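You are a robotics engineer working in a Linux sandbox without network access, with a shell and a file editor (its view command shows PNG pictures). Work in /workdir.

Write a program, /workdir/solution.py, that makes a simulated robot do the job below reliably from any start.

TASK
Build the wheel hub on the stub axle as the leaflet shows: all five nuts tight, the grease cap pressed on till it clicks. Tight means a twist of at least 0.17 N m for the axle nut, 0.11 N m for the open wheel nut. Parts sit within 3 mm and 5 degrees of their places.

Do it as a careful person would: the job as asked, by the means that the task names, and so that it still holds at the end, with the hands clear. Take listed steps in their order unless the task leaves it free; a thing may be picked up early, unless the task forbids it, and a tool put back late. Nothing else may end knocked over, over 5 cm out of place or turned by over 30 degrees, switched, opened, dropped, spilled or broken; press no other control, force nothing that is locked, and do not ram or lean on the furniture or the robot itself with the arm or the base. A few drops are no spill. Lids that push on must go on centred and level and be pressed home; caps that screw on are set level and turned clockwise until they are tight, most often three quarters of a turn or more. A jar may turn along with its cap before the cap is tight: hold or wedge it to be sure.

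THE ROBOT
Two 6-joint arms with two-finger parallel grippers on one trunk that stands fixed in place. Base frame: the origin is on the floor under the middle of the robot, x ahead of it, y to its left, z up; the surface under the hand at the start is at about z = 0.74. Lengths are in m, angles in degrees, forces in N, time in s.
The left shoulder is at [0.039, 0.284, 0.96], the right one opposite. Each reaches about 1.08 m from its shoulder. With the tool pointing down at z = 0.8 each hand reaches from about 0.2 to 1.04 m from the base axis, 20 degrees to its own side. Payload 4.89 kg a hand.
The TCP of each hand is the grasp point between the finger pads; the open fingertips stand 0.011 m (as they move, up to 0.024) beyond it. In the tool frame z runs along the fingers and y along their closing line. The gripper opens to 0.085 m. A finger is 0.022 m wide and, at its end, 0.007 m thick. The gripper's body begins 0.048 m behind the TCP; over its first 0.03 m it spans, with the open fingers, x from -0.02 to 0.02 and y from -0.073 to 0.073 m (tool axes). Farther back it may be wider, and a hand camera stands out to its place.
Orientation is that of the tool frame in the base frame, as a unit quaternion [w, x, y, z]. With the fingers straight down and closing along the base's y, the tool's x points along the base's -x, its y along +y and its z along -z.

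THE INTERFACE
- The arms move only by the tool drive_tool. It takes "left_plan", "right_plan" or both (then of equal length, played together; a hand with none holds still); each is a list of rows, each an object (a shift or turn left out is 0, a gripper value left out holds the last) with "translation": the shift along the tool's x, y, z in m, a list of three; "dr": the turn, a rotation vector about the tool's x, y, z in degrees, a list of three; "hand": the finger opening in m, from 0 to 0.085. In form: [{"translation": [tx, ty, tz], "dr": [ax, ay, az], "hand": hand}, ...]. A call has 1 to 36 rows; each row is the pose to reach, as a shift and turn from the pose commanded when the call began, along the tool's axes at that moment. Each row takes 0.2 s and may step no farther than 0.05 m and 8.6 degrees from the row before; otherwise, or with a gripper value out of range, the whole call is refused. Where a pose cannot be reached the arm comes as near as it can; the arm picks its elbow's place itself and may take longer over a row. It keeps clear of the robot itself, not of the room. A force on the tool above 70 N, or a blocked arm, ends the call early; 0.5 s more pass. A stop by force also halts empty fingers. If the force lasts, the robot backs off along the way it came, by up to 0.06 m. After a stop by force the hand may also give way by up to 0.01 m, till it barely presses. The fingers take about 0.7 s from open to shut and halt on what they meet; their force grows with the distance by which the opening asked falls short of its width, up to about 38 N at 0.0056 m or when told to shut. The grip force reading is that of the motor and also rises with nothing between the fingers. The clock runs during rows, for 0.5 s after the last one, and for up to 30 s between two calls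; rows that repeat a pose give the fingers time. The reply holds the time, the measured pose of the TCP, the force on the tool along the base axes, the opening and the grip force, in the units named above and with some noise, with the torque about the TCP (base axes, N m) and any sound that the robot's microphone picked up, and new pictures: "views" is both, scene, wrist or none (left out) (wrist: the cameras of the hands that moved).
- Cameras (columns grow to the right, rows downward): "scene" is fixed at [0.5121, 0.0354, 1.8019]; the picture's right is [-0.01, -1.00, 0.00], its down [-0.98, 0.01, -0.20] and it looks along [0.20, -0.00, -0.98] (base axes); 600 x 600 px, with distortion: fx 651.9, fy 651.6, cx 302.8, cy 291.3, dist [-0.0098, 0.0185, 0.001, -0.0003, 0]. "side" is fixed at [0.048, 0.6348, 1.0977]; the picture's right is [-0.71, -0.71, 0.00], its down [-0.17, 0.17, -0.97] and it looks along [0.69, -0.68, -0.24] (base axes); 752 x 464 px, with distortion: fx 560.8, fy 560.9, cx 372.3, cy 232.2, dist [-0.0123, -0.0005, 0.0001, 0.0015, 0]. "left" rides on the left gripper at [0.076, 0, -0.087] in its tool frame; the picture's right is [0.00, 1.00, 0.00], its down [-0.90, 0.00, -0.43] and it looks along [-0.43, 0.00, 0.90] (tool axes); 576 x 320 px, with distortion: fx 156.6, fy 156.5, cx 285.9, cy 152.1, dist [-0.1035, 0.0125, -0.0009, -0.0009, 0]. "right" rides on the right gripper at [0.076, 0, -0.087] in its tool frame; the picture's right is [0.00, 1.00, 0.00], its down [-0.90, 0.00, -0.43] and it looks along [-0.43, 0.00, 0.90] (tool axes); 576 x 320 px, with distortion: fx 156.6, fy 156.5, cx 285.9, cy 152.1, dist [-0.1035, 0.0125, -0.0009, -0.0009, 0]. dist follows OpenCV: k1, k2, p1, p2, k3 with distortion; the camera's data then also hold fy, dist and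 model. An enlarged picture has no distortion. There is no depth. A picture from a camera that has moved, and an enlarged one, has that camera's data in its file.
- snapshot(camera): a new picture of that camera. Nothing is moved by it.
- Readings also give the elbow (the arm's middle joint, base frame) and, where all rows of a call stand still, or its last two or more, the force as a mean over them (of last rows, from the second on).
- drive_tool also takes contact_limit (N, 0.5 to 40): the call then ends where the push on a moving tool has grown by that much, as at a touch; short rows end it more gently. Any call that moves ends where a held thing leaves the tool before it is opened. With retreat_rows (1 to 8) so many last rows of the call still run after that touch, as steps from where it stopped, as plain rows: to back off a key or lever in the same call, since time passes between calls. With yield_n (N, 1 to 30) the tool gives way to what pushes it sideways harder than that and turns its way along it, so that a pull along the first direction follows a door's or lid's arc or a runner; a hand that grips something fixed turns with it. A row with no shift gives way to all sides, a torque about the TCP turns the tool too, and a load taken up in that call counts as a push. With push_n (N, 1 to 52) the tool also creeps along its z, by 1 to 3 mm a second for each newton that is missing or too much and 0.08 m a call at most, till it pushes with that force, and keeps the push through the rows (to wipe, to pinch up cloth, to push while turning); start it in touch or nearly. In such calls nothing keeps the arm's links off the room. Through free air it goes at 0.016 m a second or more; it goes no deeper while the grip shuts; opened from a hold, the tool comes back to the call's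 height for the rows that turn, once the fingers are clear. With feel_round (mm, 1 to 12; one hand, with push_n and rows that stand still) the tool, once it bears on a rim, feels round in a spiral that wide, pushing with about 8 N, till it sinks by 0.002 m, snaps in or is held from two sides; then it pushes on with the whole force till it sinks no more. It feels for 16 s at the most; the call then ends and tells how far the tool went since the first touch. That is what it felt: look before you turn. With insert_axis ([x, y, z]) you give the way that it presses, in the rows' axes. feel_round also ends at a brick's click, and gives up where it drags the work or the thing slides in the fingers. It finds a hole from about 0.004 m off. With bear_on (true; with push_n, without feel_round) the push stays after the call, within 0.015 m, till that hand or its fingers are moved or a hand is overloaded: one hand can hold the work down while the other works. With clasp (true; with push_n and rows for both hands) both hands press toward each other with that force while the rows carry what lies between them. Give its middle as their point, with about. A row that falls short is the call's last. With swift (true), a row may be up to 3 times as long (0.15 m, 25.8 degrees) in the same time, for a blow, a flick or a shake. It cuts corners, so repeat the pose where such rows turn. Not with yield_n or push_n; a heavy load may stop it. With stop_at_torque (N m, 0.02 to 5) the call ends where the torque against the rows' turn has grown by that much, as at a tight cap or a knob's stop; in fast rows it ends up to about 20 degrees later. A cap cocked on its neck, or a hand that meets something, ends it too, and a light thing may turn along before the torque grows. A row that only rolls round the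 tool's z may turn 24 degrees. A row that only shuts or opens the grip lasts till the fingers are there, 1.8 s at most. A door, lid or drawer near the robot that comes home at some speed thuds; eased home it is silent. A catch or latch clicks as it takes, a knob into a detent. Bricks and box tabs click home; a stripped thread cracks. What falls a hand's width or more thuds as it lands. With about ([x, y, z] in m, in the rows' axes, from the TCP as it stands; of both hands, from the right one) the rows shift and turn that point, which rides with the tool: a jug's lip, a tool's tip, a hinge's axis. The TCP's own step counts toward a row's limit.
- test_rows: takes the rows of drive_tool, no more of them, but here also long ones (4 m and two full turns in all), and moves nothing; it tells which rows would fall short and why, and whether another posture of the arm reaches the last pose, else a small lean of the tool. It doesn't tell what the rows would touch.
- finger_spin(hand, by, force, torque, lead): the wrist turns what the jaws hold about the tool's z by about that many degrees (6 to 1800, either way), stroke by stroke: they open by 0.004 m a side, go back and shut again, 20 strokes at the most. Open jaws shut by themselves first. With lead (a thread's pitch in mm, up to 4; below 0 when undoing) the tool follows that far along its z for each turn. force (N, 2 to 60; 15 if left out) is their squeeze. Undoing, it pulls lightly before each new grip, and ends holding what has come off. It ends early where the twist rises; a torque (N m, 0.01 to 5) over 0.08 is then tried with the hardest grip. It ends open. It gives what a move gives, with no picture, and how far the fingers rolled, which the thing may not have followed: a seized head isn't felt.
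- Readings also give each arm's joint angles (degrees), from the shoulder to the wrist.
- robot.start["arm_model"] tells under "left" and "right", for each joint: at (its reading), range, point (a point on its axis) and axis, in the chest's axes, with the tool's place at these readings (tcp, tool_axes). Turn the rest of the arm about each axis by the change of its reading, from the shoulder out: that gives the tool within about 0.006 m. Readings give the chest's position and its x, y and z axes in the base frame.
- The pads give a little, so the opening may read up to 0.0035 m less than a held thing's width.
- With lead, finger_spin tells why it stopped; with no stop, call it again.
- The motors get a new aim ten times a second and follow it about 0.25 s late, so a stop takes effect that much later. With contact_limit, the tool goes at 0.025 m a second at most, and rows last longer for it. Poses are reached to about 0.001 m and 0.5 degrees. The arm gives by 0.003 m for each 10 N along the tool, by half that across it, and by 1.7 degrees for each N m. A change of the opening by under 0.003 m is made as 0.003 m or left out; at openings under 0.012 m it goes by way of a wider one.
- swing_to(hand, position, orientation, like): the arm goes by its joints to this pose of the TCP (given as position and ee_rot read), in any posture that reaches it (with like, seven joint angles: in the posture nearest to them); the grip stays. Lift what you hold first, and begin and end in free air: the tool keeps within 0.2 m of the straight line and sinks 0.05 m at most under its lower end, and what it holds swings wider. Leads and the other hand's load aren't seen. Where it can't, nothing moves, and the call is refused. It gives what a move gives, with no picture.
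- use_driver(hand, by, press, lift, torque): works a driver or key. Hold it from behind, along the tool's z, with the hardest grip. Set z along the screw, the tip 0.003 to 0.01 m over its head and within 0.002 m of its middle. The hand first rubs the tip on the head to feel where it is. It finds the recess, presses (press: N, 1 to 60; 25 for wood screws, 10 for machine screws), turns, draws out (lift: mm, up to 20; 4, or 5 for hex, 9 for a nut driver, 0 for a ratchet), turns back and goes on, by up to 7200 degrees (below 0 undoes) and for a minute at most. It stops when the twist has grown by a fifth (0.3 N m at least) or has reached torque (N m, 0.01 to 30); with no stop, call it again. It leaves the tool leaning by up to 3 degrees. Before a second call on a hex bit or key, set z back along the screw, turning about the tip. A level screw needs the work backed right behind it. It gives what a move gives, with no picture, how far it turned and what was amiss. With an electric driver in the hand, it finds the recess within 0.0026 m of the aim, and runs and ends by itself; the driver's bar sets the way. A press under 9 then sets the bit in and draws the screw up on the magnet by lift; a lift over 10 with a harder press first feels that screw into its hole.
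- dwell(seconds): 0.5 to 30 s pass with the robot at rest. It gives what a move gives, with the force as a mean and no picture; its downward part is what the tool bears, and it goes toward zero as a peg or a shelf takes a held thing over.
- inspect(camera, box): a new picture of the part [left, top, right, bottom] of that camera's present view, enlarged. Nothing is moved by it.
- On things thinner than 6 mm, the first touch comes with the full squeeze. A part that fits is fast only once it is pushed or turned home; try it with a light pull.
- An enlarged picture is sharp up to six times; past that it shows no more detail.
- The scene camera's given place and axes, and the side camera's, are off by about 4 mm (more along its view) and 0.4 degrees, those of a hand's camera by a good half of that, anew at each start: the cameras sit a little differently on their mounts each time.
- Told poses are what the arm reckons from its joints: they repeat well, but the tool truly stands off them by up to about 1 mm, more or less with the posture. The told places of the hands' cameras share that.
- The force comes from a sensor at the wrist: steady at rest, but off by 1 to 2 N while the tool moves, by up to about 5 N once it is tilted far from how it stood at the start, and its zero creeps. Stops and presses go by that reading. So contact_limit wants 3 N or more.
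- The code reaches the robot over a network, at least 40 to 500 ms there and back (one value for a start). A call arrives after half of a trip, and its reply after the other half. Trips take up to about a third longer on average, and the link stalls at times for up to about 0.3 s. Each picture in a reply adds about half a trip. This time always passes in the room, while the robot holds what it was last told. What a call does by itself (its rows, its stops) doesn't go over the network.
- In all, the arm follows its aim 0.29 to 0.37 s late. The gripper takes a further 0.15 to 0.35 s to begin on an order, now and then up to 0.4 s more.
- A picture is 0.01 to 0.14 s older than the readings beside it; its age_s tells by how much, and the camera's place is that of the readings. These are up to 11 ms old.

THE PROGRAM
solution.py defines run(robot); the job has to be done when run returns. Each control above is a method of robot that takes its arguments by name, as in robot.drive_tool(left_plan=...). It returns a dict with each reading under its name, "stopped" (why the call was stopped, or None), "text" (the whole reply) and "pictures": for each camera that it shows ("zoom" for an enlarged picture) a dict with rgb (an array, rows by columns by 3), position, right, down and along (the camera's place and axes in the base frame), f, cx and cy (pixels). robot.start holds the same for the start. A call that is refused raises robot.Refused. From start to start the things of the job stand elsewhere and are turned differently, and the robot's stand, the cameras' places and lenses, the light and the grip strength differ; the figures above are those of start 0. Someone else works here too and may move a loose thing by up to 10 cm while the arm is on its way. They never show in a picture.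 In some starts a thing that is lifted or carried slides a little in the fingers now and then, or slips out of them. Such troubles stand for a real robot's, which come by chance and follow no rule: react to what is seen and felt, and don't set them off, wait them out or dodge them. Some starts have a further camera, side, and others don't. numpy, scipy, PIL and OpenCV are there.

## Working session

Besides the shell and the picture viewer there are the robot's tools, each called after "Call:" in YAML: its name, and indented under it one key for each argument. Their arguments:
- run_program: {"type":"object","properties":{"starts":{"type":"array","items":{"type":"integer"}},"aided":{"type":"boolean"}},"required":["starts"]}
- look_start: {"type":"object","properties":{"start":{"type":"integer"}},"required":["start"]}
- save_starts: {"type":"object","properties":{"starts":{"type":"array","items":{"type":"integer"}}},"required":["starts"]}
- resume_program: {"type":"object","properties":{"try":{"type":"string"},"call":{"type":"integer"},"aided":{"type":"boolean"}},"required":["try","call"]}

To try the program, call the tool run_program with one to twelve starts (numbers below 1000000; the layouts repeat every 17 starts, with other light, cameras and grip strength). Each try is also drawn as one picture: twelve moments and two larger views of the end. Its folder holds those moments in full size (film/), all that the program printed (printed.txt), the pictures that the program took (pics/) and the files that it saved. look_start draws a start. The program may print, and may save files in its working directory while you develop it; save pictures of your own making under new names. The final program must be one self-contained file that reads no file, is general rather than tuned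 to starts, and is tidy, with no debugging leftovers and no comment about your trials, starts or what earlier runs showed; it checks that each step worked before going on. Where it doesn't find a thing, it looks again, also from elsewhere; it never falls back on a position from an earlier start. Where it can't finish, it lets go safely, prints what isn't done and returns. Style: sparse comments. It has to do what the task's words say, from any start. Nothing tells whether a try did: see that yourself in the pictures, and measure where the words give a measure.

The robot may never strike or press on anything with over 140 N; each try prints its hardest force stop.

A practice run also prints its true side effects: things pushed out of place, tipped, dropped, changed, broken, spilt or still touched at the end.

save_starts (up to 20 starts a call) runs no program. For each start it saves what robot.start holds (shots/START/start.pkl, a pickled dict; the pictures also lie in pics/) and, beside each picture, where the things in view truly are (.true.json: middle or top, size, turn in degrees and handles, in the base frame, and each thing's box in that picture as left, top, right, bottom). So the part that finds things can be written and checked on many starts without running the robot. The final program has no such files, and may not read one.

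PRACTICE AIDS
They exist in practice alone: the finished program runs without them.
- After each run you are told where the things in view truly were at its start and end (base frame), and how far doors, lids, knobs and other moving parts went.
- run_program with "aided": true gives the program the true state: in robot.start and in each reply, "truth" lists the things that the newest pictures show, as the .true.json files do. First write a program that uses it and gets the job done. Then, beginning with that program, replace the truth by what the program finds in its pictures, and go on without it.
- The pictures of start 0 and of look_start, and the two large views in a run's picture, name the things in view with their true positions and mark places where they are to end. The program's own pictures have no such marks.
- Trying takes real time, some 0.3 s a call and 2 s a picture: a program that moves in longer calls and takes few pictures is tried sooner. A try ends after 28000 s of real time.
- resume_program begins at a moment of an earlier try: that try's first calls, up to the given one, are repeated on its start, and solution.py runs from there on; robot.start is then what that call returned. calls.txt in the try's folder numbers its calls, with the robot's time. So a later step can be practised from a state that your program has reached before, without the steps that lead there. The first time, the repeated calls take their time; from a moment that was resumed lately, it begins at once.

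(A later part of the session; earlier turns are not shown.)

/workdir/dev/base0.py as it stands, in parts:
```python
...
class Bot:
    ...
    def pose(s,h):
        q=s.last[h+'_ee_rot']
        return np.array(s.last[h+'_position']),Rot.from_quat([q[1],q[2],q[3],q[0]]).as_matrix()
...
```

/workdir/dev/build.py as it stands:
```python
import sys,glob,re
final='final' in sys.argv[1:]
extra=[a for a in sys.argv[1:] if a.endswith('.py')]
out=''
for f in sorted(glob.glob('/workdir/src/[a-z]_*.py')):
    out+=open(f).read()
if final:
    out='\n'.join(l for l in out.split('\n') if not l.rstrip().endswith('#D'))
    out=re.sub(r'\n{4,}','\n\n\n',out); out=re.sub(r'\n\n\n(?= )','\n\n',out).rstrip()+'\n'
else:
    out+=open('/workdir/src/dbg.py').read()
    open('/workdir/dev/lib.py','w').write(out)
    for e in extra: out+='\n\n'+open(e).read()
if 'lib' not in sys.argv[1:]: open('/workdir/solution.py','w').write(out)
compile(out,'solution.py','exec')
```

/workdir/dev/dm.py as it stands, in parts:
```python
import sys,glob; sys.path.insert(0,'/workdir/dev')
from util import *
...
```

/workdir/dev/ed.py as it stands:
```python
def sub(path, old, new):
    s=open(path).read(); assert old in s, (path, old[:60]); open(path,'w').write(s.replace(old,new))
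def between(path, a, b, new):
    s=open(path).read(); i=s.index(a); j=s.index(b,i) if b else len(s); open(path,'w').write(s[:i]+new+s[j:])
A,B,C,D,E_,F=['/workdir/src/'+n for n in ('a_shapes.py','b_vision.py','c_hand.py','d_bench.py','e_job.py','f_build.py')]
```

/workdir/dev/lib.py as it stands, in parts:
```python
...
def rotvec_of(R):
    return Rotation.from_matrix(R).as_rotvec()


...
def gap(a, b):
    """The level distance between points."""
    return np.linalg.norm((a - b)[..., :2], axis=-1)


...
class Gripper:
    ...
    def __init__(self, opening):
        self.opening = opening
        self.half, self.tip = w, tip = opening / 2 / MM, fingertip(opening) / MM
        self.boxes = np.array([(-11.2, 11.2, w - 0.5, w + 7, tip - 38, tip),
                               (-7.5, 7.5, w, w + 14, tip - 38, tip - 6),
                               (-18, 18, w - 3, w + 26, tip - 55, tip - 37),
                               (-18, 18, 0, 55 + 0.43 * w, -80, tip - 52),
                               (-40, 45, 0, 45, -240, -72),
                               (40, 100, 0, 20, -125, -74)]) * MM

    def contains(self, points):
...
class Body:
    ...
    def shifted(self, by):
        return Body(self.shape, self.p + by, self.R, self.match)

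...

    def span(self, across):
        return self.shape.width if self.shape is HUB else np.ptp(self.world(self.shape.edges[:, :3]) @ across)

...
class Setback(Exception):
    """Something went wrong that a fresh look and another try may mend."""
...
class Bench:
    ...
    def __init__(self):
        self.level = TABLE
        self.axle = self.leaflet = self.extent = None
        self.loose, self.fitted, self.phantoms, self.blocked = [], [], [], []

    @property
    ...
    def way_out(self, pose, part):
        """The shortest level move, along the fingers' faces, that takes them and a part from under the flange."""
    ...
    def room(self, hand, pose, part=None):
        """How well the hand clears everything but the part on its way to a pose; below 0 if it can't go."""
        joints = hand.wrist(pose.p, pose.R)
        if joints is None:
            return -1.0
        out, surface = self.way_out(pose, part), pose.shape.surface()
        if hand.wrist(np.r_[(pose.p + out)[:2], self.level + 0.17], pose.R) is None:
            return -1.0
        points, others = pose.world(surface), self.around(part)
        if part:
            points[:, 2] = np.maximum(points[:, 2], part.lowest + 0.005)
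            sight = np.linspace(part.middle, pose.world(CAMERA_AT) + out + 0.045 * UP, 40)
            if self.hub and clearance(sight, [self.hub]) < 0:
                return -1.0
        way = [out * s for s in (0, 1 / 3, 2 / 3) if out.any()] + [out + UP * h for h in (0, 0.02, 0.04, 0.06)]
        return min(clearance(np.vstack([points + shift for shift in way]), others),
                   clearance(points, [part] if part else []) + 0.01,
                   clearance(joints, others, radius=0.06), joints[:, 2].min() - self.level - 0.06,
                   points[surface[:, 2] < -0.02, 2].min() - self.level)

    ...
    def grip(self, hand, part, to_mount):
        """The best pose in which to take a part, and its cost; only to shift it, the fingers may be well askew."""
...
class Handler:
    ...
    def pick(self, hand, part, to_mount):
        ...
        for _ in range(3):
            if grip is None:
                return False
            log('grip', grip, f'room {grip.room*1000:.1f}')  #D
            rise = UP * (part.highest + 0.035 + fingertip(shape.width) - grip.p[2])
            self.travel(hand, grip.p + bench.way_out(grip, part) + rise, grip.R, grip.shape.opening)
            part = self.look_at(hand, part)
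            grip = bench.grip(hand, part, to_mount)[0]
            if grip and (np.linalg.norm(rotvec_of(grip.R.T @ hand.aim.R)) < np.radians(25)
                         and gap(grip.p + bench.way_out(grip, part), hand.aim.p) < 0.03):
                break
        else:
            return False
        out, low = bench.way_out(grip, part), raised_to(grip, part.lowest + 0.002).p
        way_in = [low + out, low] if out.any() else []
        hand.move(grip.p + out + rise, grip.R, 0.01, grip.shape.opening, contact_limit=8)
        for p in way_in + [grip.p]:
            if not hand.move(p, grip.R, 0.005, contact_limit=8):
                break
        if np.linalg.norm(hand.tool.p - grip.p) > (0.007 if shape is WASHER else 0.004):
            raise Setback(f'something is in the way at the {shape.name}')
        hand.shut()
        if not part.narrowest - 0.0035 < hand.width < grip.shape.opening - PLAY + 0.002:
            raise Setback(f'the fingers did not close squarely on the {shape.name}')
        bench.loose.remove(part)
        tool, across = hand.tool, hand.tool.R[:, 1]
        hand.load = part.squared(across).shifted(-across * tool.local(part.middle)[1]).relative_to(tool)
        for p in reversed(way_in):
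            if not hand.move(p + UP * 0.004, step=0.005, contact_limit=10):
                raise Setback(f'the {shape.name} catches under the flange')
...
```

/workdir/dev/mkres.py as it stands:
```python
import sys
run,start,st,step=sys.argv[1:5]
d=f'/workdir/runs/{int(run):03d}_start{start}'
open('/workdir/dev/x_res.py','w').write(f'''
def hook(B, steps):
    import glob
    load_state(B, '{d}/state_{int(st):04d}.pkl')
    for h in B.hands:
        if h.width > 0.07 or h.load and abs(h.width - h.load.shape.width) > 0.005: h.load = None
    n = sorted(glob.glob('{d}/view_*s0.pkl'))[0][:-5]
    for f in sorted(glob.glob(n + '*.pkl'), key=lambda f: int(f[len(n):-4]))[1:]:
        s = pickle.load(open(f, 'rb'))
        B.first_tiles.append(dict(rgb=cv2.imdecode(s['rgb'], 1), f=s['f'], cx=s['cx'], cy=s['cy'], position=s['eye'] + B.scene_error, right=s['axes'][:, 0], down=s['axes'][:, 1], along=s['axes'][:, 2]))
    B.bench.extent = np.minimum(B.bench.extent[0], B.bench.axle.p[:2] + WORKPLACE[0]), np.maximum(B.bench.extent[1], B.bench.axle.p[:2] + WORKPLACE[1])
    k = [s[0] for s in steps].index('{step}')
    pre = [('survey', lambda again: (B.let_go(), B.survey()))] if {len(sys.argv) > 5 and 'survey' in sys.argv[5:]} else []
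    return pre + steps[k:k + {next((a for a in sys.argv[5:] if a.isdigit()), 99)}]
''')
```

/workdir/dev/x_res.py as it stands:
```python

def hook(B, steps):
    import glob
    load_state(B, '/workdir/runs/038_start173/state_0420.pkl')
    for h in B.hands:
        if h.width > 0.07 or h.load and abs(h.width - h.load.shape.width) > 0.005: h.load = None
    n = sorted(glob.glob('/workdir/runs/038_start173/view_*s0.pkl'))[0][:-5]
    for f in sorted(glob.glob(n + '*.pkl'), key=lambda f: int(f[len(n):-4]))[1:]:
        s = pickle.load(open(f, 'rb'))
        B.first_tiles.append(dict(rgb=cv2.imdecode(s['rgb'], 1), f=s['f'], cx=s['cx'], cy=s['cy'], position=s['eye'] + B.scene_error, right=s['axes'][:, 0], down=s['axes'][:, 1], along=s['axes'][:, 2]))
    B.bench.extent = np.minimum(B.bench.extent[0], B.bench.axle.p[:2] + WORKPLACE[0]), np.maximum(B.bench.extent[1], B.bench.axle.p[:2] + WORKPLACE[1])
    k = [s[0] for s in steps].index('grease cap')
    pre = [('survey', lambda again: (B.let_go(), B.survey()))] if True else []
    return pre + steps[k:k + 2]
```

View /tmp/a.png

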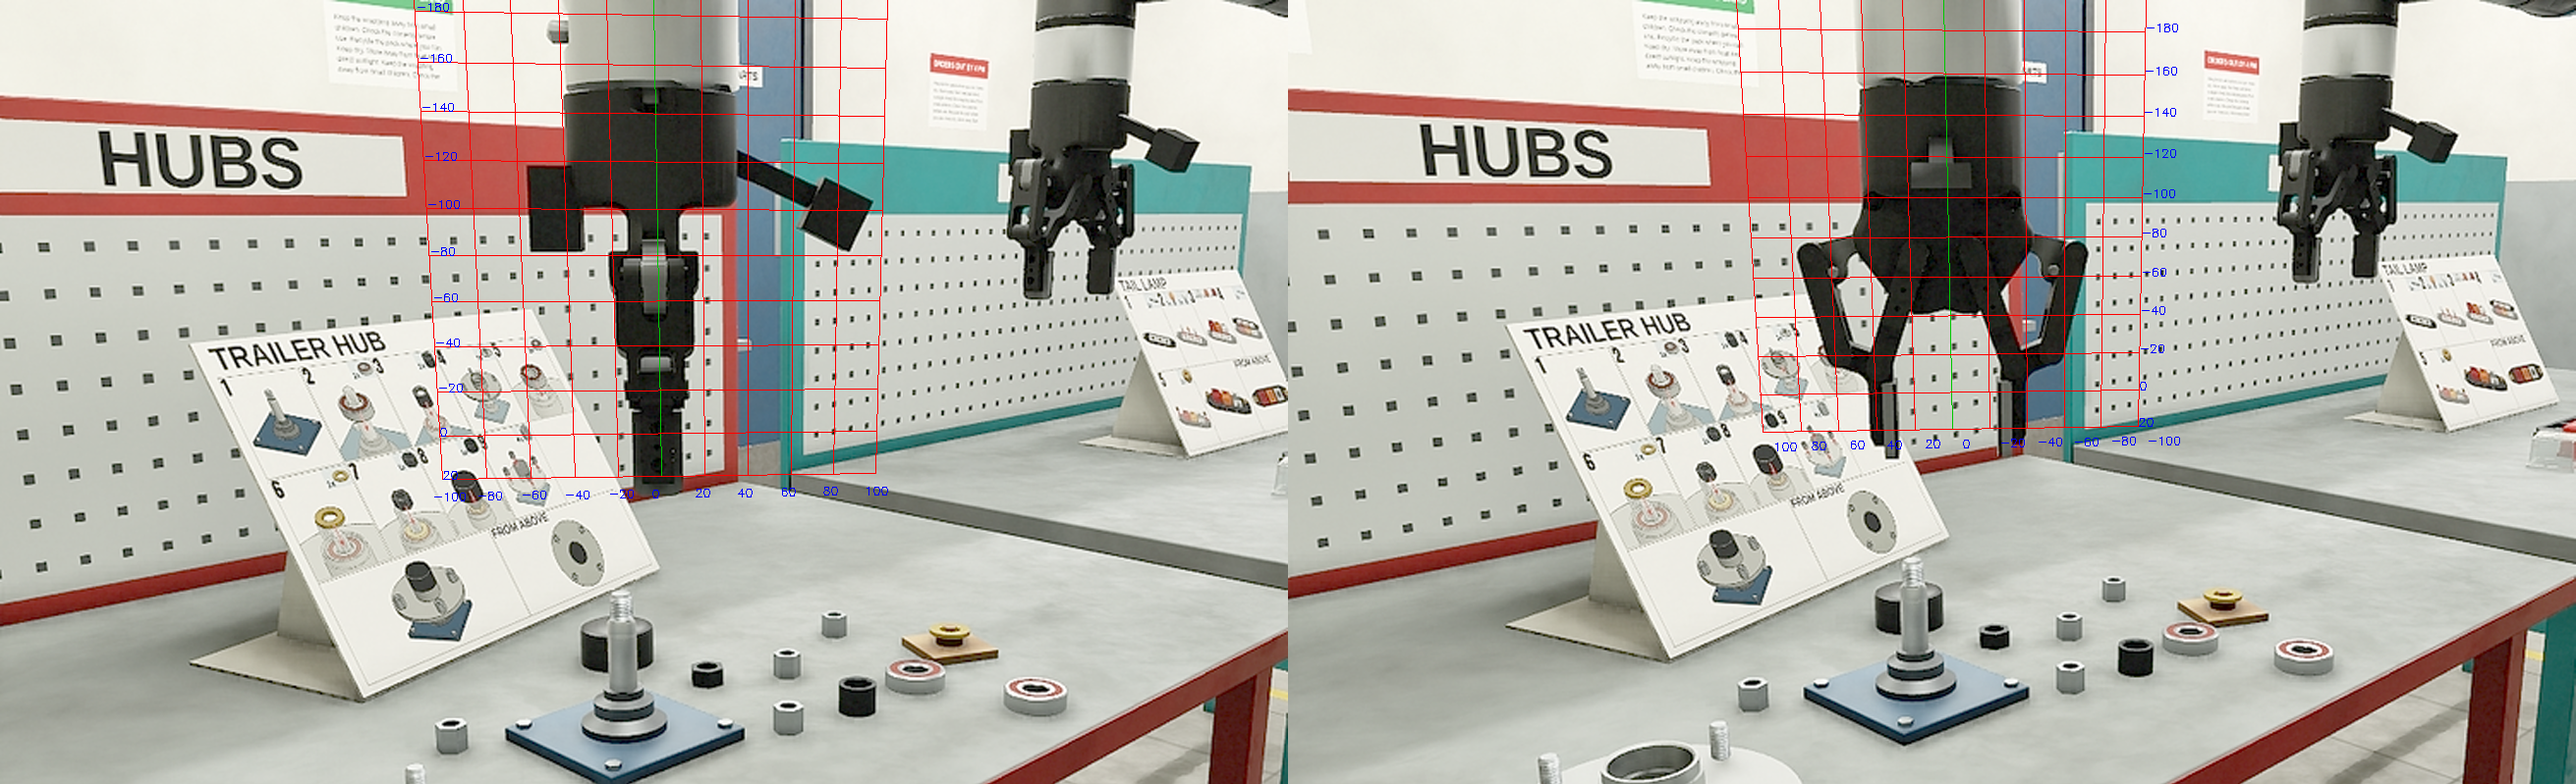

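```bash
cd /workdir && cat > /tmp/e2.py <<'EOF'
import sys; sys.path.insert(0,'/workdir/dev')
from ed import *
sub(A,'''                               (-40, 45, 0, 45, -240, -72),
''','''                               (-40, 45, 0, 45, -240, -72),
                               (-57, -40, 0, 18, -118, -79),
''')
sub(D,'''        self.loose, self.fitted, self.phantoms, self.blocked = [], [], [], []
''','''        self.loose, self.fitted, self.phantoms, self.blocked, self.barred = [], [], [], [], []
''')
sub(D,'''        if joints is None:
            return -1.0
''','''        if joints is None or any(pose.resembles(other) for other in self.barred):
            return -1.0
''')
sub(A,'''    def span(self, across):''','''    def resembles(self, other, within=0.01):
        return gap(self.p, other.p) < within and np.linalg.norm(rotvec_of(self.R.T @ other.R)) < np.radians(25)

    def span(self, across):''')
sub(E_,'''            if grip and (np.linalg.norm(rotvec_of(grip.R.T @ hand.aim.R)) < np.radians(25)
                         and gap(grip.p + bench.way_out(grip, part), hand.aim.p) < 0.03):
''','''            if grip and grip.shifted(bench.way_out(grip, part)).resembles(hand.aim, 0.03):
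''')
sub(E_,'''            raise Setback(f'something is in the way at the {shape.name}')
''','''            bench.barred.append(grip)
            raise Setback(f'something is in the way at the {shape.name}')
''')
EOF
python3 /tmp/e2.py && cat src/dbg.py && awk '/===== spacer/{f=1} f' runs/042_start193/log.txt | grep -v "^\[" | head -40 | cut -c1-260; cat dev/dm.py
```

```text
import pickle
np.set_printoptions(suppress=True, precision=2, linewidth=200)
_N = [0]
def count(): return f'{_N[0]:04d}'
_LOG = []
def out(*a):
    if not _LOG: _LOG.append(open('log.txt', 'w'))
    print(*a, file=_LOG[0], flush=True)
def log(*a): out('   ', *a)
def keep(view, tag=''):
    s = dict(rgb=cv2.imencode('.png', view.rgb)[1], f=view.f, cx=view.centre[0], cy=view.centre[1], eye=view.eye, axes=view.axes)
    if hasattr(view, 'tool'): s.update(p=view.tool.p, R=view.tool.R, w=view.tool.shape.half * 2e-3)
    pickle.dump(s, open(f'view_{count()}{tag}.pkl', 'wb'))
def trace(h, name, a, r):
    _N[0] += 1
    if name == 'inspect': return
    opts = {k: v for k, v in a.items() if 'plan' not in k}
    plan = a.get(h.side + '_plan')
    extra = [l for l in r['text'].split('\n') if not l.startswith(('time', 'left_', 'right_', 'chest', 'left joints allow', 'right joints allow'))]
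    if name == 'test_rows':
        out(f'[{_N[0]}] test_rows', r['text'][:200]); return
    t = h.tool; yaw, lean = h.angles(t.p, t.R)
    out(f'[{_N[0]}] {r.get("time")} {h.side[0].upper()} {name[:6]}', f'n{len(plan)}' if plan else '', f'h{plan[-1]["hand"]*1000:.0f}' if plan and 'hand' in plan[-1] else '', opts or '', (t.p * 1000).round(1), f'yaw {yaw:.1f}', np.degrees(lean[:2]).round(1),
          'F', np.array(r.get(h.side + '_mean force', h.reading('force'))).round(1), 'T', h.reading('wrist_torque'), f'w {h.width*1000:.1f} g {h.reading("gripper_force")}', ' | '.join(extra).replace('the force on the tool changed by as much as was asked', 'CONTACT').split('; the commanded')[0])

def hook(builder, steps): return steps
def other_fitter(B): return B.fitter
def _pack(b): return b and (b.shape.name if b.shape else None, b.p, b.R, b.match)
def _unpack(t): return t and Body(next((v for v in globals().values() if isinstance(v, Shape) and v.name == t[0]), None), *t[1:])
def dump_state(B, tag):
    b = B.bench
    pickle.dump(dict(tag=tag, level=b.level, extent=b.extent, axle=_pack(b.axle), leaflet=_pack(b.leaflet), loose=[_pack(x) for x in b.loose], fitted=[_pack(x) for x in b.fitted],
        err=B.scene_error, hands=[(_pack(h.mount), _pack(h.load)) for h in B.hands]), open(f'state_{count()}.pkl', 'wb'))
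def load_state(B, path):
    s = pickle.load(open(path, 'rb')); b = B.bench
    b.level, b.extent, b.axle, b.leaflet = s['level'], s['extent'], _unpack(s['axle']), _unpack(s['leaflet'])
    b.loose, b.fitted, B.scene_error = [_unpack(x) for x in s['loose']], [_unpack(x) for x in s['fitted']], s['err']
    if hasattr(B, 'hands'):
        for h, (m, l) in zip(B.hands, s['hands']): h.mount, h.load = _unpack(m), _unpack(l)
    ===== spacer
    grip <tool [933.  234.  768.2] yaw 170.0 lean [-1.6 -8.9] m 0.00> room 16.1
    look <spacer [935.2 233.6 740. ] yaw 0.0 lean [-0. -0.] m 0.97> -> <spacer [935.8 233.4 740.1] yaw -0.0 lean [ 0.  -0.1] m 0.99> [0.99]
    SETBACK the spacer slipped out of the fingers
    large <hub [729.  317.6 739.2] yaw -23.3 lean [0. 0.] m 0.89> [0.89, 0.57, 0.44, 0.43]
    stock hub(729,318,740 0.89) peg(677,-172,740 1.00) grease cap(920,-101,740 0.95) washer(678,-178,748 0.99) spacer(940,233,740 0.97) wheel nut(880,38,740 0.97) wheel nut(986,41,740 0.96) wheel nut(921,10,740 0.93) bearing(786,-70,740 0.88) wheel nut(701,153
    spindle <spacer [821.1 149.6 794.6] yaw 44.9 lean [ 0.1 -1.6] m 0.52> off [-0.44  0.    0.58]
    spindle <spacer [820.9 150.4 794.3] yaw 44.9 lean [1.2 0.1] m 0.55> off [-0.67  0.8   0.28]
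    grip <tool [937.6 233.3 768.2] yaw 180.0 lean [ 0. -9.] m 0.00> room 16.1
    look <spacer [939.8 233.3 740. ] yaw 0.0 lean [-0. -0.] m 0.97> -> <spacer [940.2 233.2 740.3] yaw -0.0 lean [ 0.  -0.1] m 0.99> [0.99]
    grip <tool [916.8 288.5 771.7] yaw 180.0 lean [ 0. -0.] m 0.00> room 16.3
    look <spacer [916.8 288.5 740. ] yaw -0.6 lean [-0. -0.] m 0.99> -> <spacer [917.3 288.6 740.1] yaw 0.0 lean [ 0.  -0.1] m 0.94> [0.94]
    ##### DROP spacer [821. 150. 897.]
    SETBACK test drop spacer
    large <hub [729.  317.6 739.2] yaw -23.3 lean [0. 0.] m 0.89> [0.89, 0.59, 0.45, 0.43]
    stock hub(729,318,740 0.89) peg(677,-172,740 1.00) grease cap(920,-101,740 0.95) washer(678,-178,748 0.99) wheel nut(986,41,740 0.96) wheel nut(880,38,740 0.96) wheel nut(921,10,740 0.94) bearing(786,-70,740 0.87) axle nut(848,-27,740 0.89) wheel nut(701,1
    stock hub(729,318,740 0.89) peg(677,-172,740 1.00) grease cap(920,-101,740 0.95) washer(678,-178,748 0.99) wheel nut(986,41,740 0.96) wheel nut(880,38,740 0.96) wheel nut(921,10,740 0.94) bearing(786,-70,740 0.87) axle nut(848,-27,740 0.89) wheel nut(701,1
    ##### TRUTH spacer [[843, 183, 767]] axle [822. 150. 740.]
    spindle <spacer [821.3 149.8 794.5] yaw 44.9 lean [ 0.1 -0.9] m 0.52> off [-0.3   0.19  0.49]
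    spindle <spacer [821.2 150.6 794.4] yaw 44.9 lean [0.5 0. ] m 0.56> off [-0.34  1.01  0.36]
    grip <tool [850.4 193.9 778.8] yaw 61.5 lean [-31.6  17.2] m 0.00> room 5.0
    look <spacer [841.3 177.  763.8] yaw 62.7 lean [-79.1  42.9] m 0.61> -> <spacer [846.  170.9 765.8] yaw 146.8 lean [-53.8 -71.7] m 0.42> [0.25, 0.32, 0.42, 0.41, 0.32, 0.28]
    SETBACK the spacer is not where it was seen
    large <hub [729.  317.6 739.2] yaw -23.3 lean [0. 0.] m 0.89> [0.89, 0.59, 0.45, 0.45]
    stock hub(729,318,740 0.89) peg(677,-172,740 1.00) grease cap(920,-101,740 0.95) washer(678,-178,748 0.99) wheel nut(986,41,740 0.97) wheel nut(880,38,740 0.97) wheel nut(921,10,740 0.94) bearing(786,-70,740 0.88) axle nut(848,-27,740 0.88) wheel nut(701,1
    stock hub(729,318,740 0.89) peg(677,-172,740 1.00) grease cap(920,-101,740 0.95) washer(678,-178,748 0.99) wheel nut(986,41,740 0.97) wheel nut(880,38,740 0.97) wheel nut(921,10,740 0.94) bearing(786,-70,740 0.88) axle nut(848,-27,740 0.88) wheel nut(701,1
    ##### TRUTH spacer [[843, 183, 767]] axle [822. 150. 740.]
    spindle <spacer [821.5 149.7 794.1] yaw 44.9 lean [-1.7 -1.4] m 0.55> off [-0.06  0.11  0.07]
    spindle <spacer [821.3 150.3 794.2] yaw 44.9 lean [-0.5  0.4] m 0.50> off [-0.27  0.75  0.23]
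    grip <tool [865.2 194.5 778.3] yaw -179.4 lean [-0.1  9. ] m 0.00> room 3.7
    look <spacer [852.  194.4 763.8] yaw -179.1 lean [  0.9 -90. ] m 0.56> -> <spacer [860.3 185.4 763.1] yaw 89.6 lean [-89.9   0.5] m 0.49> [0.13, 0.46, 0.49, 0.47, 0.4, 0.34]
    SETBACK the spacer is not where it was seen
    large <hub [729.  317.6 739.2] yaw -23.3 lean [0. 0.] m 0.89> [0.89, 0.57, 0.45, 0.44]
    stock hub(729,318,740 0.89) peg(677,-172,740 1.00) grease cap(920,-101,740 0.95) washer(678,-178,748 0.99) wheel nut(880,38,740 0.97) wheel nut(986,41,740 0.96) wheel nut(921,10,740 0.94) bearing(786,-70,740 0.88) wheel nut(701,153,740 0.90) axle nut(848,-
    stock hub(729,318,740 0.89) peg(677,-172,740 1.00) grease cap(920,-101,740 0.95) washer(678,-178,748 0.99) wheel nut(880,38,740 0.97) wheel nut(986,41,740 0.96) wheel nut(921,10,740 0.94) bearing(786,-70,740 0.88) wheel nut(701,153,740 0.90) axle nut(848,-
    ##### TRUTH spacer [[843, 183, 767]] axle [822. 150. 740.]
    spindle <spacer [821.4 149.7 794.4] yaw 44.9 lean [ 0.5 -0.8] m 0.52> off [-0.12  0.08  0.44]
    spindle <spacer [821.2 150.3 794.2] yaw 44.9 lean [ 0.1 -0.2] m 0.55> off [-0.37  0.74  0.17]
    stock hub(729,318,740 0.89) peg(677,-172,740 1.00) grease cap(920,-101,740 0.95) washer(678,-178,748 0.99) wheel nut(880,38,740 0.97) wheel nut(986,41,740 0.96) wheel nut(921,10,740 0.94) bearing(786,-70,740 0.88) wheel nut(701,153,740 0.90) axle nut(848,-
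    stock hub(729,318,740 0.89) peg(677,-172,740 1.00) grease cap(920,-101,740 0.95) washer(678,-178,748 0.99) wheel nut(880,38,740 0.97) wheel nut(986,41,740 0.96) wheel nut(921,10,740 0.94) bearing(786,-70,740 0.88) wheel nut(701,153,740 0.90) axle nut(848,-
import sys,glob; sys.path.insert(0,'/workdir/dev')
from util import *
# dm.py RUN:START:spec ...   spec = a-b | num | text
ims=[]
for arg in sys.argv[1:]:
    r,s,a=arg.split(':'); run=f'/workdir/runs/{int(r):03d}_start{s}'
    allf=sorted(glob.glob(f'{run}/dbg_*.jpg'))
    if a.replace('-','').isdigit():
        lo,hi=(list(map(int,a.split('-')))*2)[:2] if '-' not in a else map(int,a.split('-'))
        fs=[f for f in allf if lo<=int(f.split('dbg_')[1].split('_')[0])<=hi]
    else: fs=sorted(glob.glob(f'{run}/**/*{a}*g',recursive=True))
    ims+=[cv2.imread(f) for f in fs]
ims=[i if i.shape[0]<=320 else cv2.resize(i,None,fx=320/i.shape[0],fy=320/i.shape[0],interpolation=cv2.INTER_AREA) for i in ims]
montage(ims,min(3,len(ims)),'/tmp/a.png')
```

```bash
cd /workdir && awk '/===== wheel nut 3/{f=1} f' runs/042_start194/log.txt | grep -v "spindle\|twists" | head -130 | cut -c1-190 | tail -95
```

```text
    ##### TRUTH wheel nut [[776, 143, 813], [213, 25, 55], [624, 31, 749], [665, 57, 813]] axle [720.  98. 739.]
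[769] 1894.4 L drive_ n15 h32  [677.8 154.7 885.7] yaw -12.1 [ 0.5 -0. ] F [-0.9  0.6 -0.6] T [-0.13 -0.16  0.03] w 32.5 g 0.1 
[770] 1895.9 L drive_ n3  {'contact_limit': 8} [677.  153.  881.8] yaw -12.6 [-0.1  0.4] F [-0.7  0.6  0. ] T [-0.12 -0.12  0.03] w 32.5 g 0.1 
[772] 1897.8 L drive_ n2   [677.1 152.7 888.6] yaw -12.6 [-0.1  0.4] F [-0.7  0.3 -0.5] T [-0.09 -0.12  0.01] w 32.5 g 0.0 
[773] 1900.5 L drive_ n9 h32  [677.3 152.7 888.6] yaw 47.1 [-0.  -0.3] F [-0.7  0.6 -0.7] T [-0.12 -0.13  0.  ] w 32.5 g 0.1 
[774] 1901.9 L drive_ n3  {'contact_limit': 8} [677.  152.8 881.4] yaw 47.0 [-0.1 -0.2] F [-0.5  0.7 -0.1] T [-0.13 -0.1   0.01] w 32.5 g 0.0 
    grip <tool [622.5  18.5 767.2] yaw -87.0 lean [44.9  2.4] m 0.00> room 6.3
[776] 1904.1 L drive_ n2   [677.2 152.7 888.9] yaw 47.0 [-0.1 -0.2] F [-0.7  0.4 -0.8] T [-0.1  -0.12  0.  ] w 32.5 g 0.0 
[777] 1907.9 L drive_ n15 h85  [319.7 549.8 998.9] yaw 0.2 [-0.2 -0. ] F [-0.2  0.3 -0.4] T [-0.08 -0.06  0.01] w 84.8 g 0.1 
[778] 1912.5 R drive_ n19 h36  [622.7   6.5 888.9] yaw 93.1 [44.8  2.4] F [-0.4 -2.1 -0.2] T [ 0.26 -0.06 -0.02] w 36.5 g 0.0 
[779] 1916.6 R drive_ n16  {'contact_limit': 8} [623.3   6.4 817.5] yaw 93.1 [44.8  2.4] F [-0.4 -2.2  0.6] T [ 0.21 -0.04 -0.01] w 36.5 g 0.0 
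    look <wheel nut [622.5  19.1 749. ] yaw -177.0 lean [-89.9  -4.8] m 0.80> -> <wheel nut [623.9  21.6 749.6] yaw -154.0 lean [89.9  3.7] m 0.93> [0.32, 0.69, 0.92, 0.93]
[781] 1918.4 R drive_ n2 h36 {'contact_limit': 8} [624.4   9.7 818.7] yaw 92.5 [44.9  2. ] F [-0.6 -2.3 -0.5] T [ 0.32 -0.07 -0.03] w 36.5 g 0.1 
[782] 1921.7 R drive_ n12  {'contact_limit': 8} [624.6   8.9 768.6] yaw 92.5 [44.9  2. ] F [ 0.2 -2.   0. ] T [0.24 0.01 0.05] w 36.5 g 0.1 
[783] 1923.3 R drive_ n4  {'contact_limit': 8} [624.3  21.4 767.9] yaw 92.5 [44.9  2. ] F [-0.5 -2.2 -0.4] T [ 0.31 -0.06 -0.03] w 36.5 g 0.0 
[784] 1924.5 R drive_ n2  {'contact_limit': 8} [624.2  21.4 768. ] yaw 92.1 [44.9  1.7] F [-0.4 -2.5 -0.5] T [ 0.34 -0.06 -0.02] w 36.5 g 0.2 
[785] 1926.0 R drive_ n1 h0  [624.3  21.4 768. ] yaw 92.1 [44.9  1.7] F [-0.3 -2.3 -0.4] T [ 0.33 -0.04 -0.01] w 22.0 g 21.6 
[786] 1927.0 R drive_ n1   [624.3  21.3 768. ] yaw 92.1 [44.9  1.7] F [-0.3 -2.2 -0.3] T [ 0.32 -0.04 -0.01] w 22.0 g 22.0 
[787] 1928.3 R drive_ n2  {'contact_limit': 10} [623.6  20.5 771.9] yaw 92.1 [44.9  1.7] F [-0.9 -2.3 -0.6] T [ 0.31 -0.09 -0.08] w 22.0 g 21.8 
[788] 1929.9 R drive_ n4  {'contact_limit': 10} [624.4   9.2 772.3] yaw 92.1 [44.9  1.7] F [-0.6 -1.4 -0.8] T [ 0.23 -0.06 -0.03] w 22.0 g 21.7 
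[789] 1932.7 R drive_ n9   [624.4   9.1 891.8] yaw 92.1 [44.9  1.7] F [-0.3 -2.2 -1. ] T [ 0.33 -0.03 -0.02] w 22.0 g 21.8 
[790] 1937.7 R drive_ n21   [635.9 -75.9 889.1] yaw 0.1 [ 0.1 44.8] F [-3. -1.  1.] T [ 0.16 -0.4  -0.05] w 22.0 g 21.9 
[791] 1942.5 R drive_ n20  {'contact_limit': 8} [636.3 -75.7 797.9] yaw -0.0 [-0.1 45. ] F [-3.3 -1.6  1.1] T [ 0.23 -0.44 -0.1 ] w 22.0 g 21.4 
[792] 1945.4 R drive_ n13  {'contact_limit': 5} [635.7 -76.2 764.6] yaw 0.0 [-0.1 45. ] F [-3.8 -1.6  2.8] T [ 0.25 -0.5  -0.1 ] w 22.0 g 21.6 stopped in row 11 (right hand): CONTACT
[793] 1947.1 R drive_ n1 h35  [636.3 -75.3 764.6] yaw -0.0 [-0.1 45. ] F [-3.6 -1.7  1.9] T [ 0.24 -0.48 -0.1 ] w 35.2 g 0.1 
    grip <tool [617.3 -76.2 772.4] yaw 149.9 lean [ 0. -0.] m 0.00> room 16.0
[794] 1949.9 R drive_ n10   [636.5 -75.6 889. ] yaw 0.0 [-0.1 45. ] F [-3.3 -1.6  0.5] T [ 0.22 -0.34 -0.11] w 35.2 g 0.2 
[795] 1954.0 R drive_ n16 h85  [ 320.3 -549.7  998.5] yaw 0.0 [0.3 0.1] F [ 0.1 -1.3  0.6] T [0.19 0.06 0.01] w 85.3 g 0.0 
[796] 1958.6 L drive_ n19 h32  [618.1 -75.8 888.3] yaw -29.9 [0.1 0.1] F [-0.8  0.8  0. ] T [-0.15 -0.13  0.02] w 32.0 g 0.1 
[797] 1962.6 L drive_ n16  {'contact_limit': 8} [618.8 -76.3 817.9] yaw -29.9 [0.1 0.1] F [-0.6  0.2 -0.1] T [-0.06 -0.09  0.01] w 32.0 g 0.0 
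    look <wheel nut [617.3 -76.2 758.2] yaw 179.9 lean [-0.  0.] m 0.93> -> <wheel nut [616.8 -77.2 740.5] yaw 2.1 lean [-0.  0.] m 0.98> [0.98]
[799] 1964.3 L drive_ n2 h32 {'contact_limit': 8} [617.3 -76.8 818.8] yaw -27.7 [0.  0.1] F [-0.9  0.6 -0.4] T [-0.12 -0.15  0.01] w 32.0 g 0.1 
[800] 1967.4 L drive_ n11  {'contact_limit': 8} [617.8 -77.2 774. ] yaw -27.7 [0.  0.1] F [-1.   0.1  0.1] T [-0.04 -0.16  0.01] w 32.0 g 0.2 
[801] 1968.8 L drive_ n1 h0  [617.8 -77.2 774.1] yaw -27.7 [0.  0.1] F [-0.9  0.2  0.1] T [-0.07 -0.18  0.01] w 18.7 g 22.0 
[802] 1969.8 L drive_ n1   [617.8 -77.2 774.1] yaw -27.7 [0.  0.1] F [-0.9  0.2  0.1] T [-0.04 -0.16  0.01] w 18.7 g 21.6 
[803] 1972.7 L drive_ n10   [617.2 -76.8 897.8] yaw -27.7 [0.  0.1] F [-1.   0.2 -1.3] T [-0.06 -0.16 -0.01] w 18.7 g 21.5 
[804] 1974.9 L drive_ n7   [677.7 152.8 896.9] yaw -52.0 [-0.2  0.2] F [-1.3  0.2 -0.5] T [-0.07 -0.2   0.01] w 18.7 g 22.0 
    load <wheel nut [ 0.8 -0.  33.6] yaw 150.3 lean [ 0.  -0.1] m 0.98> -> <wheel nut [ 0.9  0.1 33.8] yaw 150.2 lean [-0.  -0.1] m 1.00>
    stud <stud [676.8 152.9 801.5] yaw 128.3 lean [0. 0.] m 0.00> -> <stud [677.2 153.1 801.4] yaw 127.6 lean [-0. -0.] m 0.97>
[807] 1978.2 L drive_ n8  {'contact_limit': 8} [678.8 152.1 865.4] yaw -52.0 [-0.2  0.2] F [-1.   0.4 -0.3] T [-0.09 -0.17  0.02] w 18.7 g 21.4 
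[808] 1979.6 L drive_ n3  {'contact_limit': 8} [677.8 152.5 861.7] yaw -52.0 [-0.2  0.2] F [-1.1  0.3 -0.3] T [-0.08 -0.17  0.02] w 18.7 g 21.6 
[809] 1982.4 L drive_ n12  {'contact_limit': 6} [677.7 152.7 846.1] yaw -52.0 [-0.2  0.2] F [-0.4  0.4  0.3] T [-0.11 -0.08  0.01] w 18.7 g 21.9 stopped in row 10 (left hand): CONTACT
    lowered <wheel nut [677.1 153.3 812.3] yaw -22.1 lean [-0.3  0.1] m 1.00> off [-0.06  0.28] lowest 73.0
[810] 2045.6 L finger   {'hand': 'left', 'by': 1800, 'lead': 1.5, 'torque': 0.17600000000000002} [679.2 155.9 842. ] yaw -161.8 [-0.6  0.4] F [-0.7  0.9 -0.4] T [-0.13 -0.1   0.02] w 29.5 g 
[812] 2047.4 L drive_ n2  {'contact_limit': 8} [679.1 155.5 841.2] yaw -161.8 [ 0.  -0.1] F [-0.9  0.4 -0.2] T [-0.09 -0.15  0.02] w 29.3 g 0.1 
[813] 2108.7 L finger   {'hand': 'left', 'by': 1800, 'lead': 1.5, 'torque': 0.17600000000000002} [679.6 156.1 837.9] yaw -162.1 [-0.5  0.3] F [-0.5  0.4 -0.3] T [-0.08 -0.09  0.03] w 29.5 g 
[815] 2110.5 L drive_ n2  {'contact_limit': 8} [679.4 155.9 837.7] yaw -162.1 [-0.1 -0. ] F [-0.5  0.2 -0.7] T [-0.05 -0.12  0.02] w 29.5 g 0.1 
[816] 2144.8 L finger   {'hand': 'left', 'by': 1800, 'lead': 1.5, 'torque': 0.17600000000000002} [680.5 156.6 836.8] yaw 3.7 [ 0.  -0.3] F [-0.8  0.2 -0.7] T [-0.08 -0.13  0.02] w 29.5 g 0.0
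[818] 2146.7 L drive_ n2  {'contact_limit': 8} [680.5 156.6 836.8] yaw 4.1 [ 0.  -0.3] F [-0.5  0.3 -1. ] T [-0.07 -0.1   0.01] w 29.5 g 0.1 
[819] 2147.7 L drive_ n1   [680.5 156.6 836.8] yaw 4.1 [ 0.  -0.3] F [-0.6  0.2 -0.8] T [-0.1  -0.12  0.01] w 29.5 g 0.0 
[820] 2148.7 L drive_ n1   [680.5 156.6 836.8] yaw 4.1 [ 0.  -0.3] F [-0.6  0.3 -0.8] T [-0.06 -0.1   0.02] w 29.5 g 0.1 
[821] 2149.8 L drive_ n1   [680.5 156.6 836.8] yaw 4.1 [ 0.  -0.3] F [-0.6  0.2 -0.8] T [-0.07 -0.11  0.01] w 29.5 g 0.0 
[822] 2151.6 L drive_ n1 h0  [680.5 156.6 836.8] yaw 4.1 [ 0.  -0.3] F [-0.6  0.3 -0.8] T [-0.08 -0.11  0.  ] w 18.7 g 22.1 
[823] 2152.7 L drive_ n1   [680.5 156.6 836.8] yaw 4.1 [ 0.  -0.3] F [-0.6  0.3 -0.7] T [-0.05 -0.13  0.01] w 18.7 g 21.7 
[824] 2153.9 L drive_ n2   [680.9 156.9 837. ] yaw 3.4 [ 0.2 -0.1] F [ 0.8  1.4 -0.7] T [-0.12 -0.25  0.17] w 18.7 g 21.9 
[825] 2155.1 L drive_ n2   [681.1 157.1 837. ] yaw 2.4 [0.1 0. ] F [ 2.   3.4 -0.7] T [-0.08 -0.1   0.2 ] w 19.2 g 22.0 
[826] 2156.4 L drive_ n2   [681.1 157.2 837. ] yaw 1.3 [0.2 0. ] F [ 1.7  3.2 -0.8] T [-0.06 -0.13  0.33] w 19.2 g 22.0 
[827] 2157.8 L drive_ n1 h32  [680.5 156.4 837. ] yaw 0.7 [-0.2  0.2] F [ 0.2  1.4 -0.9] T [-0.11 -0.1   0.01] w 32.5 g 0.1 
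    ===== wheel nut 4
    grip <tool [ 593.3 -240.2  776.3] yaw 79.4 lean [-35.4   6.6] m 0.00> room 5.0
[828] 2159.7 L drive_ n5   [681.  157.2 888. ] yaw 0.7 [-0.2  0.2] F [-0.6  0.7 -0.8] T [-0.12 -0.11  0.01] w 32.5 g 0.1 
[829] 2164.4 L drive_ n19 h36  [ 591.9 -240.3  891. ] yaw -100.8 [-35.5   6.7] F [ 0.7 -0.3  1.8] T [ 0.15 -0.02 -0.05] w 36.5 g 0.2 
[830] 2168.0 L drive_ n14  {'contact_limit': 8} [ 592.8 -240.7  825.8] yaw -100.6 [-35.6   6.7] F [ 1.  -0.7  2. ] T [ 0.21  0.01 -0.1 ] w 36.5 g 0.0 
    look <wheel nut [ 590.  -257.8  756.9] yaw -10.7 lean [ 88.5 -16.5] m 0.58> -> <wheel nut [ 608.2 -241.4  754. ] yaw -134.5 lean [-15.2 -88.6] m 0.54> [0.2, 0.2, 0.54, 0.51, 0.3, 0.36]
    SETBACK the wheel nut is not where it was seen
[832] 2170.1 L drive_ n1 h49  [ 592.8 -240.7  826. ] yaw -100.7 [-35.5   6.7] F [ 0.8 -0.5  2. ] T [ 0.2   0.   -0.09] w 49.5 g 0.2 
[833] 2172.1 L drive_ n6   [ 592.6 -240.4  890.5] yaw -100.7 [-35.5   6.7] F [ 0.4 -0.2  1.2] T [ 0.08 -0.04 -0.06] w 49.5 g 0.0 
[834] 2177.6 L drive_ n23 h85  [ 319.9  549.8 1000.1] yaw -0.2 [-0.3 -0.1] F [-0.3  0.2 -0.8] T [-0.05 -0.08  0.01] w 85.3 g 0.0 
    hub <hub [720.1  97.9 779.2] yaw 33.8 lean [0. 0.] m 0.00> -> <hub [718.4  98.3 781.4] yaw 33.3 lean [-0.1 -0.2] m 0.86>
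    stock peg(614,-279,739 0.96) wheel nut(491,-354,739 0.51)
    stock peg(614,-279,739 0.96) wheel nut(491,-354,739 0.51)
[852] 2199.6 L drive_ n19 h32  [758.1  40.2 887.3] yaw -19.2 [ 0. -0.] F [-0.3  0.8 -0.3] T [-0.15 -0.07  0.01] w 32.5 g 0.0 
[853] 2201.0 L drive_ n3  {'contact_limit': 8} [758.8  39.5 881.4] yaw -19.2 [ 0. -0.] F [-0.3  0.6 -0.5] T [-0.12 -0.05  0.03] w 32.5 g 0.0 
[855] 2202.9 L drive_ n2   [758.8  39.8 888.5] yaw -19.2 [ 0. -0.] F [-0.3  0.6 -0.8] T [-0.12 -0.07  0.01] w 32.5 g 0.0 
[856] 2205.6 L drive_ n9 h32  [758.8  39.8 888.3] yaw 40.4 [0.1 0. ] F [-0.3  0.4 -0.8] T [-0.09 -0.07  0.01] w 32.5 g 0.0 
[857] 2207.0 L drive_ n3  {'contact_limit': 8} [758.6  39.7 880.5] yaw 40.4 [ 0.  -0.1] F [-0.2  0.9 -0.1] T [-0.16 -0.05  0.03] w 32.5 g 0.0 
    grip <tool [ 491.2 -354.4  772.4] yaw -178.9 lean [ 0. -0.] m 0.00> room 16.0
[859] 2209.0 L drive_ n2   [758.5  39.6 887.9] yaw 40.4 [ 0.  -0.1] F [-0.2  0.5 -0.8] T [-0.1  -0.07  0.02] w 32.5 g 0.0 
[860] 2213.7 L drive_ n19 h85  [ 320.3  549.3 1000. ] yaw 0.2 [-0.1 -0. ] F [ 0.2  1.  -0.1] T [-0.16  0.01  0.  ] w 85.3 g 0.1 
[861] 2216.3 R drive_ n9 h32  [ 491.  -353.   887.7] yaw 1.0 [0.1 0.3] F [-0.3 -1.7  0.8] T [ 0.24  0.01 -0.01] w 32.5 g 0.1 
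[862] 2220.4 R drive_ n16  {'contact_limit': 8} [ 490.5 -353.9  817.3] yaw 1.0 [0.2 0.3] F [ 0.5 -1.3  0.7] T [0.2  0.13 0.  ] w 32.5 g 0.0 
    look <wheel nut [ 491.2 -354.4  739.2] yaw 31.1 lean [0. 0.] m 0.51> -> <wheel nut [ 484.2 -380.6  748.7] yaw -177.3 lean [90.  0.] m 0.38> [0.1, 0.36, 0.38, 0.16, 0.17]
    SETBACK the wheel nut is not where it was seen
[864] 2222.5 R drive_ n1 h46  [ 490.6 -353.9  817.3] yaw 1.0 [0.2 0.3] F [ 0.4 -1.3  0.8] T [ 0.22  0.11 -0.01] w 45.5 g 0.0 
[865] 2224.5 R drive_ n6   [ 490.5 -353.8  888.2] yaw 1.0 [0.1 0.1] F [ 0.4 -1.3  0.4] T [ 0.2   0.11 -0.02] w 45.5 g 0.0 
[866] 2227.2 R drive_ n9 h85  [ 320.2 -549.7  999.8] yaw 0.1 [0.2 0.2] F [ 0.5 -1.3  0.6] T [ 0.19  0.12 -0.02] w 85.3 g 0.0 
    hub <hub [720.1  97.9 779.2] yaw 33.3 lean [0. 0.] m 0.00> -> <hub [718.4  98.3 781.4] yaw 33.3 lean [-0.1 -0.2] m 0.85>
    stock peg(614,-279,739 0.97) wheel nut(489,-221,739 0.46)
    stock peg(614,-279,739 0.97) wheel nut(764,155,801 T 0.50)
[884] 2249.8 L drive_ n19 h32  [758.3  38.8 887.5] yaw -19.6 [0.1 0.1] F [-0.5  1.3 -0.7] T [-0.22 -0.09  0.  ] w 32.0 g 0.2 
[885] 2251.3 L drive_ n3  {'contact_limit': 8} [758.7  40.1 881.1] yaw -19.5 [ 0.1 -0. ] F [-0.4  0.7 -0.6] T [-0.13 -0.08  0.01] w 32.0 g 0.1 
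[887] 2253.2 L drive_ n2   [758.3  39.9 888.3] yaw -19.6 [ 0.1 -0. ] F [-0.3  0.8 -0.6] T [-0.14 -0.07 -0.01] w 32.0 g 0.1 
[888] 2255.8 L drive_ n9 h32  [758.3  39.8 888.1] yaw 40.9 [ 0.1 -0.1] F [-0.7  0.5 -0.9] T [-0.09 -0.13  0.01] w 32.0 g 0.0 
[889] 2257.3 L drive_ n3  {'contact_limit': 8} [758.5  39.8 881.6] yaw 40.9 [ 0.1 -0.1] F [-0.1  0.7 -0.1] T [-0.12 -0.04  0.01] w 32.0 g 0.1 
[891] 2259.2 L drive_ n2   [758.4  40.1 888.4] yaw 40.9 [ 0.1 -0.1] F [-0.4  0.7 -0.9] T [-0.13 -0.07  0.  ] w 32.0 g 0.0 
```

```bash
cd /workdir && grep -n " 183\.\| 184\." runs/042_start184/calls.txt; ls runs/042_start184/state_* | head -5; python3 dev/mkres.py 42 184 89 "spacer" survey 1 && python3 dev/build.py dev/x_res.py
```

```text
90:90 183.4 s drive_tool
91:91 184.8 s drive_tool
runs/042_start184/state_0000.pkl
runs/042_start184/state_0021.pkl
runs/042_start184/state_0043.pkl
runs/042_start184/state_0080.pkl
runs/042_start184/state_0089.pkl
```

Call:
resume_program:
  try: "042_start184"
  call: 90

```text
start 184: the program ran to its end; ended at 910 s after 404 calls; force stops 0; side effects: axle spacer on the floor; picture: runs/044_start184/film.png
truly, at the start (base frame, m): sealed bearing middle [0.787, -0.142, 0.747], turned -62.0 degrees; sealed bearing middle [0.897, 0.046, 0.747], turned -113.0 degrees; spacer tube middle [0.899, 0.193, 0.751], turned 132.0 degrees; wheel hub middle [0.849, 0.46, 0.766], turned -57.0 degrees; thrust washer middle [0.655, -0.176, 0.759], turned -82.0 degrees; axle nut middle [0.745, -0.244, 0.747], turned 139.0 degrees; grease cap middle [0.717, 0.029, 0.756], turned 5.0 degrees; open wheel nut middle [0.9, -0.25, 0.749], turned -90.0 degrees; open wheel nut middle [0.678, 0.229, 0.749], turned -151.0 degrees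; open wheel nut middle [0.703, -0.105, 0.749], turned -28.0 degrees; open wheel nut middle [0.851, -0.063, 0.749], turned 174.0 degrees; washer peg middle [0.655, -0.176, 0.751], turned -82.0 degrees
truly, at the end (base frame, m): sealed bearing middle [0.787, -0.142, 0.747], turned -62.0 degrees; sealed bearing middle [0.77, 0.15, 0.787], turned 13.0 degrees; spacer tube middle [2.207, -3.045, 0.014], turned -47.0 degrees; wheel hub middle [0.849, 0.46, 0.766], turned -57.0 degrees; thrust washer middle [0.655, -0.176, 0.759], turned -82.0 degrees; axle nut middle [0.745, -0.244, 0.747], turned 139.0 degrees; grease cap middle [0.717, 0.029, 0.756], turned 5.0 degrees; open wheel nut middle [0.9, -0.25, 0.749], turned -90.0 degrees; open wheel nut middle [0.678, 0.229, 0.749], turned -151.0 degrees; open wheel nut middle [0.703, -0.105, 0.749], turned -28.0 degrees; open wheel nut middle [0.851, -0.063, 0.749], turned 174.0 degrees
Looking again: the spacer slipped out of the fingers.
Looking again: the spacer slipped out of the fingers.
Looking again: the spacer is not where it was seen.
Looking again: the spacer is not where it was seen.
Looking again: the spacer is not where it was seen.
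Looking again: the spacer is not where it was seen.
Looking again: the spacer is not where it was seen.
Looking again: the spacer is not where it was seen.
Looking again: the spacer is not where it was seen.
Not done: spacer (the spacer is not where it was seen).
```

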